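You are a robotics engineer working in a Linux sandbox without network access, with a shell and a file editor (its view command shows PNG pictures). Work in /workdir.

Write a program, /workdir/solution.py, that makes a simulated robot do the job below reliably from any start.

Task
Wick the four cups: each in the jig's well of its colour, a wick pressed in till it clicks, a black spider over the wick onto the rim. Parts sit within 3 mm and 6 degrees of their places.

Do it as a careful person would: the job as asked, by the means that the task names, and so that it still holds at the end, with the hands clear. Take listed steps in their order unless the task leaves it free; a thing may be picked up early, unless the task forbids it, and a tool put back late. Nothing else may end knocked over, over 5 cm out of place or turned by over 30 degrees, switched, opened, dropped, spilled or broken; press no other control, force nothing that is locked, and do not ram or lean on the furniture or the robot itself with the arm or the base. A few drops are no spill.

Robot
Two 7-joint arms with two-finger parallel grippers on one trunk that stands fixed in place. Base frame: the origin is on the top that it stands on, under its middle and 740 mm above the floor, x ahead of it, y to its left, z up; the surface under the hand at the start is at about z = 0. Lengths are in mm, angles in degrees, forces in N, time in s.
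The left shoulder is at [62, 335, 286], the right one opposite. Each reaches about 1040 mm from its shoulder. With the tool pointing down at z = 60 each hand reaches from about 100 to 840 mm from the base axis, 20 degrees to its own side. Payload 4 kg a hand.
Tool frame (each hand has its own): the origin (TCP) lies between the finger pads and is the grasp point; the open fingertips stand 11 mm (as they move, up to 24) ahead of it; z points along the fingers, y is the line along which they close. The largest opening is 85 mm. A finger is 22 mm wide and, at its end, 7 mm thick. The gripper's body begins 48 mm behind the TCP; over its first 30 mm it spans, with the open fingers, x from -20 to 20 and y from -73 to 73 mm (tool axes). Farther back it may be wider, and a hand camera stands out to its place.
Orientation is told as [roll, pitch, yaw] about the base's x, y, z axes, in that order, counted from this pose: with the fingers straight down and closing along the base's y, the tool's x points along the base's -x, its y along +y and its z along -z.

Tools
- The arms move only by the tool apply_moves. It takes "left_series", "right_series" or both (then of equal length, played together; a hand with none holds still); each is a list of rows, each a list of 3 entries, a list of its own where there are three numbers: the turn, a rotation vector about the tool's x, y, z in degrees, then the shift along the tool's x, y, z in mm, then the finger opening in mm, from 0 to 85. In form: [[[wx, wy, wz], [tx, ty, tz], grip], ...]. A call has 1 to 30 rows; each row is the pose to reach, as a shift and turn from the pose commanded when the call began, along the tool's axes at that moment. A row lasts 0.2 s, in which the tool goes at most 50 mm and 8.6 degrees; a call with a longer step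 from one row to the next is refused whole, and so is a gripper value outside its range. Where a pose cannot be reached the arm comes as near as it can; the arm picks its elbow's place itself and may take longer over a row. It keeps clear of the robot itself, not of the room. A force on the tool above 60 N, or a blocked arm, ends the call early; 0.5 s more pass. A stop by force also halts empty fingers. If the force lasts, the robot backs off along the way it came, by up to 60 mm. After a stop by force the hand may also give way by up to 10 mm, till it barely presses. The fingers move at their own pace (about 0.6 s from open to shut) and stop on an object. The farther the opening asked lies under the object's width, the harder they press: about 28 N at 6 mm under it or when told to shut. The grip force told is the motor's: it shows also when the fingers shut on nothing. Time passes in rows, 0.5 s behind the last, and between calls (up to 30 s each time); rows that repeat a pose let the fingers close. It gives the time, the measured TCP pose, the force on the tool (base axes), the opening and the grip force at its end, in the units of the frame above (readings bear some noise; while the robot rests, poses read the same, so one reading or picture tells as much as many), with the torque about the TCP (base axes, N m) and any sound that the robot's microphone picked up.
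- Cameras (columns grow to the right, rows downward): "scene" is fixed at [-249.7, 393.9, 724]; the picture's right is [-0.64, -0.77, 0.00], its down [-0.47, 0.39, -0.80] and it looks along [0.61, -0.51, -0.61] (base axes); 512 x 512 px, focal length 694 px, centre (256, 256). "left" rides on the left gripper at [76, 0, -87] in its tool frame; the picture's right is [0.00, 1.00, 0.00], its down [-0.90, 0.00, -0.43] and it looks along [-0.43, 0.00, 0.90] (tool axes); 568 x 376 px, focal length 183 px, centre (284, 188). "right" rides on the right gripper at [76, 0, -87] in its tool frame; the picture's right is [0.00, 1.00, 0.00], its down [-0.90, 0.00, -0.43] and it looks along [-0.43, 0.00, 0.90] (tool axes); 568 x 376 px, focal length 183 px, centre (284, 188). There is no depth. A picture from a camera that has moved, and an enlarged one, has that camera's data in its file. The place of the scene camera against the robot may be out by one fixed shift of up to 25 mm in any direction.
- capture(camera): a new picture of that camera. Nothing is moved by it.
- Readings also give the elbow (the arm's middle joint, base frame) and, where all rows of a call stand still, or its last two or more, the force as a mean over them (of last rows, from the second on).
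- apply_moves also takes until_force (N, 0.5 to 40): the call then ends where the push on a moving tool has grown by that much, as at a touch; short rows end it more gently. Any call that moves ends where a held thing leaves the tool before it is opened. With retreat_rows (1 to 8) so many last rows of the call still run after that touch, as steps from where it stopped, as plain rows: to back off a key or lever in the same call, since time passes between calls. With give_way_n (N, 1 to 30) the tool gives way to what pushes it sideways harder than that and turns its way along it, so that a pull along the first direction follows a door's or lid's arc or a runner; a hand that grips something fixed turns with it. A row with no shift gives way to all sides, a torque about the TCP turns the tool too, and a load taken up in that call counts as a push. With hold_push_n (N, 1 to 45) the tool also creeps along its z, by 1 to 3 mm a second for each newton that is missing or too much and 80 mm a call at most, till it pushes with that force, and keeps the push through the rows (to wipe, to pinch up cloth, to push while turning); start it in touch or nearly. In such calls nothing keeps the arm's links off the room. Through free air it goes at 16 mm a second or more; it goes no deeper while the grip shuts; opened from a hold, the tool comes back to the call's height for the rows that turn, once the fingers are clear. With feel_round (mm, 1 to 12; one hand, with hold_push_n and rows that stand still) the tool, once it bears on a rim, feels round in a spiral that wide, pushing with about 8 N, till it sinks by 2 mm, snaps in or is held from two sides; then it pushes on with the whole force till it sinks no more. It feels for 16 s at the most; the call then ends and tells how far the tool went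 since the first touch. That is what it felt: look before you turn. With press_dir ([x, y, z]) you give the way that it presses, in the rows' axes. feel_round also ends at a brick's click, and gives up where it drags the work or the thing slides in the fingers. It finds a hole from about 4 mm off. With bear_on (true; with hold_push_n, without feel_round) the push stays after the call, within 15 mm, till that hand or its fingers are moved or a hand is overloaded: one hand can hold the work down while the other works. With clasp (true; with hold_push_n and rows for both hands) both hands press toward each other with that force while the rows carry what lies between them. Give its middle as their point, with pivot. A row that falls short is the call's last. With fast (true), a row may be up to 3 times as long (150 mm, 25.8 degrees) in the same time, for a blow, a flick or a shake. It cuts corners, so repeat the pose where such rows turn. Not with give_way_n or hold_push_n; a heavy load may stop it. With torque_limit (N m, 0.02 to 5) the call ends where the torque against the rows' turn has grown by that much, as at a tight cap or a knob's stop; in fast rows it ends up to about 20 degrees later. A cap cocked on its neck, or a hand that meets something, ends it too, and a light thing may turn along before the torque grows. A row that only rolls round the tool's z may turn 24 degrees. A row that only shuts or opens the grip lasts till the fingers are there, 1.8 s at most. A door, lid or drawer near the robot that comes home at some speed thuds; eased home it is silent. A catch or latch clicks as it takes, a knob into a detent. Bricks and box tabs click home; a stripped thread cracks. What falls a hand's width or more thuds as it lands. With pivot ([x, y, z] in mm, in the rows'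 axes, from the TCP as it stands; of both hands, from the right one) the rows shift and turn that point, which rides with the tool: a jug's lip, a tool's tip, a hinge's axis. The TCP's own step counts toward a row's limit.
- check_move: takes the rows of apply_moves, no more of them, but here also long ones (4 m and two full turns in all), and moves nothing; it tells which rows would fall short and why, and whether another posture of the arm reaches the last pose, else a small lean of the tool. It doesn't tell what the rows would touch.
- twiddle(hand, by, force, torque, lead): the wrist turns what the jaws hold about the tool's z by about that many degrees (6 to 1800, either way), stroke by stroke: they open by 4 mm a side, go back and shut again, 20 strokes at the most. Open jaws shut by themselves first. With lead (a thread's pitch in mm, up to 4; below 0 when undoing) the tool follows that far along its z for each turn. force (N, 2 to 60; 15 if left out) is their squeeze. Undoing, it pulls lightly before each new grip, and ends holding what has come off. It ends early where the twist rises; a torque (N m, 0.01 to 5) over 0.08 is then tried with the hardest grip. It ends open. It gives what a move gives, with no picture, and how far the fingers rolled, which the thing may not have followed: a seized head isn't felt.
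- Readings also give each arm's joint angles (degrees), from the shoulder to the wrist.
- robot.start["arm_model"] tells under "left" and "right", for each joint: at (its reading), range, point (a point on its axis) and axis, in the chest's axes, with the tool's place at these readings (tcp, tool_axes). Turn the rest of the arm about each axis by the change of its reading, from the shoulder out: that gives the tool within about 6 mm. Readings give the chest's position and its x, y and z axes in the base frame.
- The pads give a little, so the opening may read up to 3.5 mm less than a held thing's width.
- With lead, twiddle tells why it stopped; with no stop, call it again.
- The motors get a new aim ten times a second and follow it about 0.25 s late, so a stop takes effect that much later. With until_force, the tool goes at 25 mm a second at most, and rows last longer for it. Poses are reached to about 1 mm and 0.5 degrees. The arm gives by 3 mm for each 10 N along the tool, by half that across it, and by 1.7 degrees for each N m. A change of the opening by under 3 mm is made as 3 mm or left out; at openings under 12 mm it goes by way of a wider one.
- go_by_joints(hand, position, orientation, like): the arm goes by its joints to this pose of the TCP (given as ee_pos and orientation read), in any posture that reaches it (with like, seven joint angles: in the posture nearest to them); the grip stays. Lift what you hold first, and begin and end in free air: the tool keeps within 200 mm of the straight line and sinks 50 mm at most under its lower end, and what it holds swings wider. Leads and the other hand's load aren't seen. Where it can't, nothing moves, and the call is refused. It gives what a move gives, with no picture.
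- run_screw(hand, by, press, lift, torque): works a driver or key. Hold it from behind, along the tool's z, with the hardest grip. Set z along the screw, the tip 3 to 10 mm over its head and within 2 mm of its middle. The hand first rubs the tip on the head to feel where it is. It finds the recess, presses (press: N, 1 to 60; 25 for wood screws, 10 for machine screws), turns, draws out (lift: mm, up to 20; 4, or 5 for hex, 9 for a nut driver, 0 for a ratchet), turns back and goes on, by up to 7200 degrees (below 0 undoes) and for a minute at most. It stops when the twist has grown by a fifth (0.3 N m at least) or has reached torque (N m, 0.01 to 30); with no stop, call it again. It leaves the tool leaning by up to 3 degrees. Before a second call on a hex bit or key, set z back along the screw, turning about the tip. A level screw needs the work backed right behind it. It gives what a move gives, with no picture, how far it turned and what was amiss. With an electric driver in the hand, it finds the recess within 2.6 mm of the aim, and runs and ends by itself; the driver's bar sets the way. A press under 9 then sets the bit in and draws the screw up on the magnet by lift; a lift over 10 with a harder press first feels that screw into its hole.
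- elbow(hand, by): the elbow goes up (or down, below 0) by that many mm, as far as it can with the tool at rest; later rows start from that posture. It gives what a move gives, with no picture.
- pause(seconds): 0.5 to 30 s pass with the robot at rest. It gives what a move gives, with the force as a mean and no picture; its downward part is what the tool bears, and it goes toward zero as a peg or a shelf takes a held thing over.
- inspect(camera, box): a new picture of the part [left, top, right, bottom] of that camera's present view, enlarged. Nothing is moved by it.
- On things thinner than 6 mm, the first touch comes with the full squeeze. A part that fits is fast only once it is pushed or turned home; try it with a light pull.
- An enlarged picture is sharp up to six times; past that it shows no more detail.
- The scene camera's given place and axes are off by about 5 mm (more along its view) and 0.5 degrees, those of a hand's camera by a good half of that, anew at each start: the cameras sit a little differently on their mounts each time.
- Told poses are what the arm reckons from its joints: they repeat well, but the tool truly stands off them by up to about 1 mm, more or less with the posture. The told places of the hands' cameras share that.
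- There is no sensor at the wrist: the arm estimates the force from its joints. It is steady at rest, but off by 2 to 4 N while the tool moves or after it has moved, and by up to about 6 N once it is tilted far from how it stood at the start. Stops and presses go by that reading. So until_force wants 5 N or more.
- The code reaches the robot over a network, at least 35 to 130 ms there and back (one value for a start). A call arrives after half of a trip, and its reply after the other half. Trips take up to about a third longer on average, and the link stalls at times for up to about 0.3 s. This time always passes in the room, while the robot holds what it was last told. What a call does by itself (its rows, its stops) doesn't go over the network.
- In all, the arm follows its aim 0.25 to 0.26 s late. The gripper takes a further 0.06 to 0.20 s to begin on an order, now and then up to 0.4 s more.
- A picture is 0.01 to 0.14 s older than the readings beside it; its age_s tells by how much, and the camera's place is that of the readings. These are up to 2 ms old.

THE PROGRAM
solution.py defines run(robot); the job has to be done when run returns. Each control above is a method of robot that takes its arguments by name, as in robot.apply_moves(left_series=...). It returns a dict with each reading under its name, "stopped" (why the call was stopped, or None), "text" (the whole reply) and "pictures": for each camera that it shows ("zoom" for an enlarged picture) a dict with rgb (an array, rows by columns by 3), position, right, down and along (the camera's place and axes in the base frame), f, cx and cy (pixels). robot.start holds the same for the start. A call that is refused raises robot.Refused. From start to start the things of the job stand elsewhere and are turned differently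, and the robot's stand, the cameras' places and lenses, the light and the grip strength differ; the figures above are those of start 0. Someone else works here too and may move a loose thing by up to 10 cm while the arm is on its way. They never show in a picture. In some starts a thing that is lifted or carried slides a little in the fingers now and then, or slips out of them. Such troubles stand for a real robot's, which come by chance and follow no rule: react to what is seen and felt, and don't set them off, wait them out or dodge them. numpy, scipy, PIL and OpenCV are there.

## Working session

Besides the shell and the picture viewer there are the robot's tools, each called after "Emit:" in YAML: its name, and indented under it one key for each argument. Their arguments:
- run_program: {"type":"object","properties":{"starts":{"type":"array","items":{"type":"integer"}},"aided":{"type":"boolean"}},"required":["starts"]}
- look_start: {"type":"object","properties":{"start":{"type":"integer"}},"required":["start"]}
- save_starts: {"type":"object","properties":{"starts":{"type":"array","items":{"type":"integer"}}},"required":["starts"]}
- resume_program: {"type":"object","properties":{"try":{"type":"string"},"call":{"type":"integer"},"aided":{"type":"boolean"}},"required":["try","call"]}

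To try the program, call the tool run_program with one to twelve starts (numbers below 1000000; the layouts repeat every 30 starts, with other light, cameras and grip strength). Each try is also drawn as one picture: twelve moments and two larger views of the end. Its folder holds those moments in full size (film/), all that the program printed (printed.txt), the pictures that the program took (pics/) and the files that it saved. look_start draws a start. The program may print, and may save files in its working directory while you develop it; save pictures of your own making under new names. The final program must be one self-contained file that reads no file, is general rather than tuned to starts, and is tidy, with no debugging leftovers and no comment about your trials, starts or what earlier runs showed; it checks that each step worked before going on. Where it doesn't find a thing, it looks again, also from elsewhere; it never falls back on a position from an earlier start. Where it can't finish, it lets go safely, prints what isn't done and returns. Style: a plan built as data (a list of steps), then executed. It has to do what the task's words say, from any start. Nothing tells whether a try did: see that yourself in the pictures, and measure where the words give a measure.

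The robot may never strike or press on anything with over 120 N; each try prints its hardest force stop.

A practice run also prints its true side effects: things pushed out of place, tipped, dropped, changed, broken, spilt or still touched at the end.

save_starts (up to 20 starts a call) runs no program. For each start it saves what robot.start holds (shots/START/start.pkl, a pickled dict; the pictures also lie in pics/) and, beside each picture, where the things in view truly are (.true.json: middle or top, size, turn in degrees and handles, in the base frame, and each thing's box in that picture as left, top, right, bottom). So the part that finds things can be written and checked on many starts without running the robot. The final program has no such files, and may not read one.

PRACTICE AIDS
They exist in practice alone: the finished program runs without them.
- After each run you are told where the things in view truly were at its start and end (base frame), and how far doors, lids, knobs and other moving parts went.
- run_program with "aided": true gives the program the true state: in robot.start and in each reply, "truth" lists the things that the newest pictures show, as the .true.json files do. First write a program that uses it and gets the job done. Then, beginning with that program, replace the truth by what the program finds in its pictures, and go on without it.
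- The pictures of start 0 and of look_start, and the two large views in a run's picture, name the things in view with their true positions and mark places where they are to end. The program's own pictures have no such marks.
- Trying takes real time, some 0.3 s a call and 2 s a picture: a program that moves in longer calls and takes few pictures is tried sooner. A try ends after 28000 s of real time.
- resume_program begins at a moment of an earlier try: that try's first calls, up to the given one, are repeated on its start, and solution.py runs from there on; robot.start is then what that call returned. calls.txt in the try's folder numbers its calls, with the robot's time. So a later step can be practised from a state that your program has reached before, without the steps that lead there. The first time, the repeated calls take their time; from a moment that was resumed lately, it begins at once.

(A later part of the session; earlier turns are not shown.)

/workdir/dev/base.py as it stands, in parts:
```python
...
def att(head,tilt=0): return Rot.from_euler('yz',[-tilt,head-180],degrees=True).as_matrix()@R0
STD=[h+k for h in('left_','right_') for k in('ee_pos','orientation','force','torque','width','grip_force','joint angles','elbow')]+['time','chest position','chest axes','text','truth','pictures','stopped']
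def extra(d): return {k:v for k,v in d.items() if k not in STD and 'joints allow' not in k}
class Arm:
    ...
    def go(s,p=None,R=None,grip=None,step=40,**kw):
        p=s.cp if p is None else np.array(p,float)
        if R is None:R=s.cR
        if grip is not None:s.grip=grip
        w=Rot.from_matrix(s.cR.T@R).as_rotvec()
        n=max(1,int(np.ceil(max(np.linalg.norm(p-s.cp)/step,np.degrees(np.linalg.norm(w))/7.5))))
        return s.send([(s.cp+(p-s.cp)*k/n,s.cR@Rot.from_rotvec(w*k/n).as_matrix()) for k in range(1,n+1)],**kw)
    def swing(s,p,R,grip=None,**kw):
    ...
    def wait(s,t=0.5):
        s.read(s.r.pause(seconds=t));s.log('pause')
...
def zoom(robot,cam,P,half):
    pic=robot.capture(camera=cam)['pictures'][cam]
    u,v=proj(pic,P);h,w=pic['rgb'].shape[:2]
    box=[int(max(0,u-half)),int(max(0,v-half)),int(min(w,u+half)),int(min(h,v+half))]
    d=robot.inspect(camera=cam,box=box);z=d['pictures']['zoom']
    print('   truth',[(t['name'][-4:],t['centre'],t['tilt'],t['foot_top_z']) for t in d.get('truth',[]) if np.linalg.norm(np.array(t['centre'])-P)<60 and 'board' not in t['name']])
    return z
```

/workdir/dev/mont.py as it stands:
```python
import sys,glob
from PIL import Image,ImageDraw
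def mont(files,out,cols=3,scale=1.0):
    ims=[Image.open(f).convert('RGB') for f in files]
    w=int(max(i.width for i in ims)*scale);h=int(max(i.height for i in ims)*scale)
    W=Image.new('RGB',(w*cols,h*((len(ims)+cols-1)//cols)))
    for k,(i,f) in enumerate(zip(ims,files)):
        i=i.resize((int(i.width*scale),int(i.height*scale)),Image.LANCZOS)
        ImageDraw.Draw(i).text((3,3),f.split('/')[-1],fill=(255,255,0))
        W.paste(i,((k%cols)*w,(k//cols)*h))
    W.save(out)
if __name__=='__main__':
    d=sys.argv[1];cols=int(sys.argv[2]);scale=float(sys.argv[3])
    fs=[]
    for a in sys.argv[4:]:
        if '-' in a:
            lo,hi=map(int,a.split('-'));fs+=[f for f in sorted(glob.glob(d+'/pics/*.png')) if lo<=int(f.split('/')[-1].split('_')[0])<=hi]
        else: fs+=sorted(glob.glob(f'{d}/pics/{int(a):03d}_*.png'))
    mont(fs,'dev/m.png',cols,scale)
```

```bash
cd /workdir && grep -v pause runs/005_start25/printed.txt | sed 's/ F .* t / t /' | cut -c1-190 | head -38; sed -i "s/+\['time',/+['left_mean force','right_mean force','time',/" dev/base.py
```

```text
l s [375.5 -22.9 349.3] err [0. 0. 0.] 0.0 J [47, 22, -1, 70, 0, 87, 131] elb 675 t 0.0  {'arm_model': {'left': {'at': [47.19, 22.37, -1.35, 70.6, 0.51, 87.09, 131.5], 'range': [[-175.0, 175
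r s [ 424.2 -593.6  318. ] err [0. 0. 0.] 0.0 J [-20, 19, 22, 81, -7, 80, -136] elb 680 t 0.0  {'arm_model': {'left': {'at': [47.19, 22.37, -1.35, 70.6, 0.51, 87.09, 131.5], 'range': [[-175.
l go [375.5 -22.9 340. ] err [-0.2 -0.4 -0.1] 0.0 J [47, 22, -1, 72, 0, 85, 131] elb 675 t 1.3  
r go [ 424.2 -593.6  340. ] err [0.1 0.2 0.1] 0.1 J [-20, 19, 22, 77, -7, 84, -137] elb 681 t 2.0  
l go [400. 380. 340.] err [-0.6  0.   0.5] 0.4 J [25, 4, 37, 96, -2, 80, 12] elb 704 t 7.6  
l elbow [400. 380. 340.] err [-0.5 -0.6  0.5] 0.2 J [25, 4, 37, 96, -2, 80, 12] elb 704 t 8.5  {'left hand out of reach, approached as far as the arm can': 'row 1'}
r go [ 400. -335.  340.] err [ 0.4  0.4 -0.1] 0.2 J [-10, 4, -9, 95, 0, 79, 0] elb 705 t 14.1  
r elbow [ 400. -335.  340.] err [ 0.5  0.1 -0.3] 0.1 J [-10, 4, -9, 95, 0, 79, 0] elb 705 t 14.9  {'right hand out of reach, approached as far as the arm can': 'row 1'}
r go [ 168. -267.  170.] err [ 0.  -0.8  0.4] 0.1 J [8, 9, -25, 133, 3, 61, -4] elb 701 t 17.3  
r go [ 168. -267.  128.] err [-0.6 -0.1 -0.1] 0.4 J [9, 17, -26, 137, 8, 51, -10] elb 688 t 19.3  
r go [ 168. -267.  170.] err [0.  0.2 0.1] 0.2 J [6, 9, -27, 133, 4, 61, -5] elb 700 t 21.3  
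r elbow [ 168. -267.  170.] err [-0.2 -0.1 -0.3] 0.2 J [6, 10, -27, 133, 4, 61, -5] elb 700 t 22.2  {'right hand out of reach, approached as far as the arm can': 'row 1'}
r go [183.  70. 170.] err [-0.6  0.4  0. ] 0.3 J [54, 45, -35, 78, 19, 87, -17] elb 584 t 25.0  
r go [183.  70. 110.] err [-0.4 -0.3 -0.3] 0.2 J [54, 49, -33, 82, 21, 79, -18] elb 560 t 27.2  
r go [183.  70. 170.] err [ 0.  -0.4  0.5] 0.2 J [54, 45, -35, 78, 19, 87, -17] elb 586 t 28.1  
r elbow [183.  70. 170.] err [ 0.  -0.4  0. ] 0.1 J [60, 42, -22, 78, 12, 85, -10] elb 598 t 29.4  {'right hand out of reach, approached as far as the arm can': 'row 1'}
r go [ 188. -336.  170.] err [-0.8  0.2 -0.4] 0.4 J [0, 10, 3, 132, 0, 63, 2] elb 699 t 33.2  
r go [ 188. -336.   65.] err [-0.4  0.3 -0.7] 0.4 J [0, 30, 2, 139, 0, 37, 3] elb 649 t 35.5  
r go [ 188. -336.  170.] err [0.1 0.1 0.3] 0.4 J [0, 10, 2, 132, 0, 63, 2] elb 698 t 37.9  
r go [ 183. -164.  170.] err [-0.2  0.2  0. ] 0.3 J [47, 20, -28, 122, 19, 67, 6] elb 682 t 41.0  
r go [ 183. -164.  110.] err [-0.3 -0.2 -0.4] 0.3 J [50, 28, -25, 126, 24, 57, 0] elb 655 t 43.1  
r go [ 183. -164.  170.] err [ 0.1 -0.2  0.1] 0.1 J [46, 19, -28, 122, 19, 67, 6] elb 682 t 44.0  
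r go [ 188. -418.  170.] err [ 0.2 -0.1  0. ] 0.5 J [-18, 9, 19, 131, -2, 61, 5] elb 699 t 48.2  
r go [ 188. -418.   65.] err [-0.7  0.3 -0.2] 0.3 J [-22, 28, 15, 138, -9, 36, 13] elb 655 t 50.4  
r go [ 188. -418.  170.] err [-0.5 -0.2  0.2] 0.4 J [-17, 9, 19, 131, -2, 61, 5] elb 701 t 51.6  
r go [183.  -8. 170.] err [-1.2  0.3  0.2] 0.2 J [58, 25, -39, 114, 40, 63, 38] elb 668 t 57.4  
r go [183.  -8. 110.] err [-0.8 -0.1 -0.8] 0.3 J [62, 32, -35, 118, 48, 56, 29] elb 642 t 59.4  
r go [183.  -8. 170.] err [-0.2 -0.4  0.3] 0.2 J [57, 25, -39, 114, 40, 63, 38] elb 669 t 60.3  
r elbow [183.  -8. 170.] err [-0.2 -0.4 -0.2] 0.2 J [65, 22, -28, 115, 36, 60, 43] elb 674 t 61.5  {'right hand out of reach, approached as far as the arm can': 'row 1'}
r go [ 280. -418.  170.] err [-0.4  0.   0.6] 0.3 J [-2, 6, 22, 129, -3, 50, 5] elb 703 t 67.1  
r go [ 280. -418.   65.] err [-0.4 -0.3 -0.1] 0.3 J [-7, 24, 18, 138, -16, 25, 19] elb 669 t 69.4  
r go [ 280. -418.  170.] err [ 0.4 -0.3  0.5] 0.5 J [0, 6, 25, 129, -3, 50, 6] elb 704 t 70.5  
r go [ 95. 100. 170.] err [ 0.9 -0.1 -0.1] 0.2 J [73, 30, -17, 94, 9, 62, -8] elb 649 t 76.0  
r go [ 95. 100. 105.] err [-0.1  0.   0.2] 0.2 J [74, 35, -16, 99, 11, 52, -10] elb 628 t 78.8  
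r go [ 95. 100. 170.] err [ 0.2 -0.4  0.9] 0.3 J [73, 30, -18, 95, 9, 62, -8] elb 651 t 79.8  
r elbow [ 95. 100. 170.] err [0.3 0.1 0.6] 0.2 J [73, 30, -18, 94, 9, 62, -8] elb 650 t 80.6  {'right hand out of reach, approached as far as the arm can': 'row 1'}
r go [ 95. 100. 170.] err [ 0.3 -0.1  0.8] 0.2 J [72, 40, -11, 80, -3, 81, -25] elb 609 t 82.2  
r go [ 95. 100. 105.] err [ 0.1 -0.2  1. ] 0.1 J [72, 45, -10, 83, -2, 72, -24] elb 582 t 84.2  
```

```bash
cd /workdir && cat dev/base.py > solution.py; cat >> solution.py <<'E'
def run(robot):
    L=Arm(robot,'left');R=Arm(robot,'right')
    L.go([L.p[0],L.p[1],340]);R.go([R.p[0],R.p[1],340])
    L.swing([400,300,340],att(0));R.swing([400,-335,340],att(0))
    L.swing([294,184,120],att(0),grip=68);L.go([294,184,62],step=20);L.go(grip=44);zoom(robot,'left',[294,184,60],70)
    L.go([294,184,140]);L.go([283,70,140]);L.go([283,70,90]);L.wait();zoom(robot,'left',[283,70,60],70)
    L.go([283,70,60],step=4,until_force=8);L.wait()
    L.go(grip=66);L.go([283,70,160]);zoom(robot,'left',[283,70,60],50)
    L.swing([300,260,160],att(90,45),grip=85)
    R.swing([316,-267,150],att(45),grip=30);R.go([316,-267,95],step=20);R.wait()
    zoom(robot,'right',[316,-267,50],60)
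    R.go(grip=0);R.go([316,-267,180],step=25);R.wait()
    zoom(robot,'right',[316,-267,130],60)
    R.swing([282.5,70,180],att(0));R.wait();zoom(robot,'right',[283,70,100],50);zoom(robot,'left',[283,70,130],35)
    R.go([282.5,70,120],step=20);R.wait()
    R.go([282.5,70,95],step=3,until_force=6);R.wait();zoom(robot,'left',[283,70,100],32)
    for k in range(7):
        d=R.go(R.cp-[0,0,2],hold=1)
        if 'click' in d['text'] or R.d['right_force'][2]>45:break
    print(d['text'])
    zoom(robot,'left',[283,70,100],32)
    R.go(R.p,grip=30);R.go([283,70,150]);zoom(robot,'right',[283,70,80],50);zoom(robot,'left',[283,70,100],32)
    R.swing([288,-336,150],att(0,6));R.go([290,-336,70]);R.go([290,-336,45.5],step=10);R.wait();zoom(robot,'right',[288,-336,25],50)
    R.go(grip=0);R.go([290,-336,160],step=25);R.wait();zoom(robot,'right',[288,-336,140],50)
    R.swing([283,70,170],att(0,6));R.wait();zoom(robot,'right',[283,70,150],50);zoom(robot,'left',[283,70,145],20)
    R.swing([300,110,190],att(-60,65));R.wait();zoom(robot,'left',[290,130,180],20)
    R.swing([284.5,70,170],att(0,6));R.go([284.5,70,147]);R.wait();zoom(robot,'right',[283,70,120],50);zoom(robot,'left',[283,70,115],20)
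    R.go([284.5,70,98],step=4,until_force=6);R.wait();zoom(robot,'left',[283,70,90],25)
    R.go(R.p,grip=30);R.go([283,70,160]);zoom(robot,'right',[283,70,80],50);zoom(robot,'left',[283,70,90],25)
E
```

```text
(no output)
```

Emit:
run_program:
  starts: [1]
  aided: true

```text
start 1: the program ran to its end; ended at 92 s after 97 calls; force stops 0; side effects: none; picture: runs/006_start1/film.png
truly, at the start (base frame, mm): wicking jig middle [275.0, -47.0, 16.0], turned -90.0 degrees; candle cup middle [294.0, 184.0, 38.0], turned -85.0 degrees; wick spider middle [294.0, -336.0, 20.0], turned -90.0 degrees; candle cup middle [374.0, 279.0, 38.0], turned -85.0 degrees; wick spider middle [294.0, -418.0, 20.0], turned -90.0 degrees; candle cup middle [286.0, 272.0, 38.0], turned -85.0 degrees; wick spider middle [398.0, -327.0, 20.0], turned 77.0 degrees; candle cup middle [382.0, 192.0, 38.0], turned -85.0 degrees; wick spider middle [386.0, -418.0, 20.0], turned -90.0 degrees; stiff wick middle [268.0, -267.0, 54.0], turned -90.0 degrees; stiff wick middle [316.0, -267.0, 54.0], turned -90.0 degrees; stiff wick middle [364.0, -267.0, 54.0], turned -90.0 degrees; stiff wick middle [412.0, -267.0, 54.0], turned -90.0 degrees; wicking leaflet middle [587.0, -53.0, 133.0], turned -96.0 degrees; wick board middle [340.0, -352.0, 4.0], turned -90.0 degrees; cup board middle [334.0, 232.0, 4.0], turned -85.0 degrees
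truly, at the end (base frame, mm): wicking jig middle [275.0, -47.0, 16.0], turned -90.0 degrees; candle cup middle [283.0, 70.0, 44.0], turned -85.0 degrees; wick spider middle [288.0, 70.0, 79.0], turned -90.0 degrees; candle cup middle [374.0, 279.0, 38.0], turned -85.0 degrees; wick spider middle [294.0, -418.0, 20.0], turned -90.0 degrees; candle cup middle [286.0, 272.0, 38.0], turned -85.0 degrees; wick spider middle [398.0, -327.0, 20.0], turned 77.0 degrees; candle cup middle [382.0, 192.0, 38.0], turned -85.0 degrees; wick spider middle [386.0, -418.0, 20.0], turned -90.0 degrees; stiff wick middle [268.0, -267.0, 54.0], turned -90.0 degrees; stiff wick middle [283.0, 70.0, 65.0], turned -135.0 degrees; stiff wick middle [364.0, -267.0, 54.0], turned -90.0 degrees; stiff wick middle [412.0, -267.0, 54.0], turned -90.0 degrees; cup board middle [334.0, 232.0, 4.0], turned -85.0 degrees; wicking leaflet middle [587.0, -53.0, 133.0], turned -96.0 degrees
[ 0.   0.4 -0.5] 0.3 J [68, 30, 16, 93, -15, 61, -45] elb 647 F [1.7, -0.8, -1.7] w 15.9 39.0 t 74.0  
r pause [283.  70. 170.] err [ 0.4 -0.1 -0.3] 0.3 J [68, 30, 16, 93, -15, 61, -45] elb 648 F [1.8, -0.8, -1.7] w 15.9 39.0 t 75.1  
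   truth [('ider', [287.0, 70.0, 145.0], 0, [132.0, 157.0])]
   truth [('ider', [287.0, 70.0, 145.0], 0, [132.0, 157.0])]
r go [300. 110. 190.] err [ 0.7 -0.1  0.4] 0.0 J [32, 41, 7, 110, -77, 73, -28] elb 598 F [1.9, -3.9, -4.8] w 15.9 38.7 t 78.4  
r pause [300. 110. 190.] err [ 0.  -0.4  0.5] 0.2 J [32, 42, 7, 110, -77, 73, -28] elb 598 F [2.1, -4.1, -5.1] w 15.9 39.0 t 79.5  
   truth [('ider', [290.0, 126.0, 174.0], 59, [147.0, 201.0])]
r go [284.5  70.  170. ] err [0.8 0.  0.2] 0.1 J [68, 30, 16, 93, -15, 61, -45] elb 647 F [0.0, 0.1, -3.4] w 15.9 39.1 t 82.6  
r go [284.5  70.  147. ] err [0.4 0.2 0. ] 0.2 J [67, 32, 16, 95, -16, 58, -44] elb 639 F [1.2, -0.5, -2.5] w 15.9 39.1 t 83.4  
r pause [284.5  70.  147. ] err [0.3 0.1 0.3] 0.2 J [67, 32, 16, 95, -16, 58, -44] elb 639 F [1.2, -0.5, -2.7] w 15.9 39.3 t 84.5  
   truth [('ider', [289.0, 70.0, 122.0], 0, [110.0, 135.0]), ('wick', [284.0, 70.0, 65.0], 0, [19.0, 111.0])]
   truth [('ider', [289.0, 70.0, 122.0], 0, [110.0, 135.0]), ('wick', [284.0, 70.0, 65.0], 0, [19.0, 111.0])]
r go [284.5  70.   98. ] err [-0.2  0.3  6.3] 0.2 J [66, 36, 14, 97, -17, 51, -43] elb 624 F [0.2, 0.6, -0.6] w 15.9 39.3 t 88.0 stopped in row 13 (right hand): the force on the tool change {'stopped in row 13 (right hand)': "the force on the tool changed by as much as was asked; the commanded pose now lies on the row's line, as far along as the tool got"}
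r pause [284.3  70.3 104.3] err [0. 0. 0.] 0.1 J [66, 36, 14, 97, -17, 51, -43] elb 624 F [0.1, 0.5, -0.8] w 15.9 39.3 t 89.1  
   truth [(' cup', [283.0, 70.0, 44.0], 0, [14.0, 74.0]), ('ider', [288.0, 70.0, 79.0], 0, [67.0, 92.0]), ('wick', [283.0, 70.0, 65.0], 0, [19.0, 111.0])]
r go [284.3  70.3 104.3] err [ 0.   0.  -0.1] 0.0 J [66, 36, 14, 97, -17, 51, -43] elb 624 F [0.1, 0.5, -1.1] w 29.6 0.0 t 90.2  
r go [283.  70. 160.] err [ 0.1 -0.5 -0.1] 0.0 J [67, 31, 16, 94, -15, 59, -45] elb 644 F [1.6, -0.8, -4.3] w 29.6 0.1 t 91.3  
   truth [(' cup', [283.0, 70.0, 44.0], 0, [14.0, 74.0]), ('ider', [288.0, 70.0, 79.0], 0, [67.0, 92.0]), ('wick', [283.0, 70.0, 65.0], 0, [19.0, 111.0])]
   truth [(' cup', [283.0, 70.0, 44.0], 0, [14.0, 74.0]), ('ider', [288.0, 70.0, 79.0], 0, [67.0, 92.0]), ('wick', [283.0, 70.0, 65.0], 0, [19.0, 111.0])]
```

```bash
cd /workdir && r=$(ls -d runs/* | tail -1); tail -n +18 $r/printed.txt | grep -v -E '^(left|right|chest)' | sed 's/ J .* elb [0-9]*//' | cut -c1-230; python3 dev/mont.py $r 4 0.8 $(ls $r/pics/*zoom.png | xargs -n1 basename | cut -d_ -f1 | sed 's/^0*//' | tr '\n' ' ')
```

```text
   truth [(' cup', [282.0, 70.0, 44.0], 0, [14.0, 74.0])]
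l go [300. 260. 160.] err [0.7 0.6 0.1] 0.4 F [1.0, 2.5, -0.4] w 84.8 0.1 t 32.1  
r go [ 316. -267.  150.] err [-0.8 -0.3 -1.2] 0.3 F [0.9, 0.0, -2.2] w 30.4 0.1 t 34.1  
r go [ 316. -267.   95.] err [-0.4 -0.4 -0.5] 0.4 F [0.7, -0.8, -1.5] w 30.4 0.0 t 35.3  
r pause [ 316. -267.   95.] err [-0.4 -0.5 -0.7] 0.4 F [0.7, -0.7, -1.8] w 30.4 0.0 t 36.4  
   truth [('wick', [268.0, -267.0, 54.0], 0, [8.0, 100.0]), ('wick', [316.0, -267.0, 54.0], 0, [8.0, 100.0]), ('wick', [364.0, -267.0, 54.0], 0, [8.0, 100.0])]
r go [ 316. -267.   95.] err [-0.3 -0.5 -0.7] 0.4 F [0.7, -0.7, -1.8] w 3.2 33.3 t 37.7  
r go [ 316. -267.  180.] err [-0.2 -0.6 -0.1] 0.4 F [0.3, 0.4, -3.2] w 3.2 33.5 t 39.1  
r pause [ 316. -267.  180.] err [ 0.2 -0.5 -0.7] 0.4 F [0.0, 0.4, -2.9] w 3.2 33.1 t 40.1  
   truth [('wick', [317.0, -267.0, 139.0], 0, [93.0, 185.0])]
r go [282.5  70.  180. ] err [ 0.3 -0.2 -1.9] 0.4 F [0.7, -1.2, -1.1] w 3.2 33.5 t 43.1  
r pause [282.5  70.  180. ] err [ 0.1 -0.1 -1.9] 0.1 F [0.7, -1.1, -1.1] w 3.2 33.4 t 44.2  
   truth [(' cup', [282.0, 70.0, 44.0], 0, [14.0, 74.0]), ('wick', [283.0, 70.0, 138.0], 0, [92.0, 184.0])]
   truth [('wick', [283.0, 70.0, 138.0], 0, [92.0, 184.0])]
r go [282.5  70.  120. ] err [ 0.2 -0.8 -1.8] 0.2 F [-0.6, -1.3, -1.7] w 3.2 33.6 t 45.7  
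r pause [282.5  70.  120. ] err [ 0.  -0.7 -1.4] 0.1 F [-0.5, -1.2, -1.6] w 3.2 33.9 t 46.7  
r go [282.5  70.   95. ] err [ 0.1 -0.2 11.3] 0.2 F [-0.9, -1.8, 0.1] w 3.2 34.0 t 48.5 stopped in row 6 (right hand): the force on the tool changed {'stopped in row 6 (right hand)': "the force on the tool changed by as much as wa
r pause [282.6  69.8 106.3] err [0.1 0.1 0. ] 0.1 F [-0.8, -1.7, -0.3] w 3.2 33.4 t 49.6  
   truth [(' cup', [283.0, 70.0, 44.0], 0, [14.0, 74.0]), ('wick', [283.0, 70.0, 66.0], 0, [20.0, 112.0])]
r go [282.6  69.8 104.3] err [0.2 0.3 1.9] 0.1 F [-1.2, -2.4, 3.5] w 3.2 33.3 t 50.8  
r go [282.6  69.8 102.3] err [0.3 0.6 4. ] 0.0 F [-1.6, -3.2, 7.5] w 3.2 34.1 t 51.8  
r go [282.6  69.8 100.3] err [0.1 0.7 5.1] 0.1 F [-2.2, -4.1, 10.0] w 3.2 33.6 t 52.7  {'heard': 'snap'}
r go [282.6  69.8  98.3] err [0.1 0.7 7.1] 0.1 F [-2.9, -5.3, 14.1] w 3.2 33.9 t 53.7  
r go [282.6  69.8  96.3] err [0.1 0.8 9.1] 0.1 F [-3.6, -6.4, 18.3] w 3.2 33.3 t 54.7  
r go [282.6  69.8  94.3] err [ 0.2  0.9 11.1] 0.1 F [-4.2, -7.5, 22.3] w 3.2 33.5 t 55.7  
r go [282.6  69.8  92.3] err [ 0.2  0.9 12.7] 0.2 F [-3.7, -7.2, 24.9] w 3.2 33.5 t 56.6  
time: 56.6
   truth [(' cup', [284.0, 70.0, 44.0], 0, [14.0, 74.0]), ('wick', [284.0, 70.0, 65.0], 0, [19.0, 111.0])]
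r go [282.8  70.7 105. ] err [ 0.   0.2 -0.5] 0.3 F [-0.2, -0.8, -2.7] w 30.0 0.1 t 58.1  
r go [283.  70. 150.] err [0.3 0.2 0.5] 0.4 F [-0.2, -1.6, -5.4] w 30.0 0.0 t 59.1  
   truth [(' cup', [284.0, 70.0, 44.0], 0, [14.0, 74.0]), ('wick', [284.0, 70.0, 65.0], 0, [19.0, 111.0])]
   truth [(' cup', [284.0, 70.0, 44.0], 0, [14.0, 74.0]), ('wick', [284.0, 70.0, 65.0], 0, [19.0, 111.0])]
r go [ 288. -336.  150.] err [ 0.   0.1 -0.1] 0.3 F [1.4, -0.7, -4.4] w 30.0 0.0 t 62.7  
r go [ 290. -336.   70.] err [-0.2 -0.5 -0.5] 0.2 F [-0.7, -1.3, -3.6] w 30.0 0.0 t 64.1  
r go [ 290.  -336.    45.5] err [ 0.1 -0.1 -0.5] 0.3 F [0.1, -0.5, -3.0] w 30.0 0.0 t 65.2  
r pause [ 290.  -336.    45.5] err [ 0.1 -0.1 -0.4] 0.2 F [0.1, -0.5, -3.1] w 30.0 0.1 t 66.3  
   truth [('ider', [294.0, -336.0, 20.0], 0, [8.0, 33.0])]
r go [ 290.  -336.    45.5] err [ 0.1 -0.1 -0.4] 0.2 F [0.1, -0.5, -3.1] w 15.9 38.2 t 67.7  
r go [ 290. -336.  160.] err [ 0.2 -0.3 -0.6] 0.2 F [0.1, -2.1, -3.3] w 15.9 38.8 t 69.2  
r pause [ 290. -336.  160.] err [ 0.3 -0.1 -0.9] 0.2 F [0.0, -2.1, -3.1] w 15.9 38.5 t 70.3  
   truth [('ider', [294.0, -336.0, 135.0], 0, [123.0, 147.0])]
r go [283.  70. 170.] err [ 0.   0.4 -0.5] 0.3 F [1.7, -0.8, -1.7] w 15.9 39.0 t 74.0  
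r pause [283.  70. 170.] err [ 0.4 -0.1 -0.3] 0.3 F [1.8, -0.8, -1.7] w 15.9 39.0 t 75.1  
   truth [('ider', [287.0, 70.0, 145.0], 0, [132.0, 157.0])]
   truth [('ider', [287.0, 70.0, 145.0], 0, [132.0, 157.0])]
r go [300. 110. 190.] err [ 0.7 -0.1  0.4] 0.0 F [1.9, -3.9, -4.8] w 15.9 38.7 t 78.4  
r pause [300. 110. 190.] err [ 0.  -0.4  0.5] 0.2 F [2.1, -4.1, -5.1] w 15.9 39.0 t 79.5  
   truth [('ider', [290.0, 126.0, 174.0], 59, [147.0, 201.0])]
r go [284.5  70.  170. ] err [0.8 0.  0.2] 0.1 F [0.0, 0.1, -3.4] w 15.9 39.1 t 82.6  
r go [284.5  70.  147. ] err [0.4 0.2 0. ] 0.2 F [1.2, -0.5, -2.5] w 15.9 39.1 t 83.4  
r pause [284.5  70.  147. ] err [0.3 0.1 0.3] 0.2 F [1.2, -0.5, -2.7] w 15.9 39.3 t 84.5  
   truth [('ider', [289.0, 70.0, 122.0], 0, [110.0, 135.0]), ('wick', [284.0, 70.0, 65.0], 0, [19.0, 111.0])]
   truth [('ider', [289.0, 70.0, 122.0], 0, [110.0, 135.0]), ('wick', [284.0, 70.0, 65.0], 0, [19.0, 111.0])]
r go [284.5  70.   98. ] err [-0.2  0.3  6.3] 0.2 F [0.2, 0.6, -0.6] w 15.9 39.3 t 88.0 stopped in row 13 (right hand): the force on the tool change {'stopped in row 13 (right hand)': "the force on the tool changed by as much as w
r pause [284.3  70.3 104.3] err [0. 0. 0.] 0.1 F [0.1, 0.5, -0.8] w 15.9 39.3 t 89.1  
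   truth [(' cup', [283.0, 70.0, 44.0], 0, [14.0, 74.0]), ('ider', [288.0, 70.0, 79.0], 0, [67.0, 92.0]), ('wick', [283.0, 70.0, 65.0], 0, [19.0, 111.0])]
r go [284.3  70.3 104.3] err [ 0.   0.  -0.1] 0.0 F [0.1, 0.5, -1.1] w 29.6 0.0 t 90.2  
r go [283.  70. 160.] err [ 0.1 -0.5 -0.1] 0.0 F [1.6, -0.8, -4.3] w 29.6 0.1 t 91.3  
   truth [(' cup', [283.0, 70.0, 44.0], 0, [14.0, 74.0]), ('ider', [288.0, 70.0, 79.0], 0, [67.0, 92.0]), ('wick', [283.0, 70.0, 65.0], 0, [19.0, 111.0])]
   truth [(' cup', [283.0, 70.0, 44.0], 0, [14.0, 74.0]), ('ider', [288.0, 70.0, 79.0], 0, [67.0, 92.0]), ('wick', [283.0, 70.0, 65.0], 0, [19.0, 111.0])]
```

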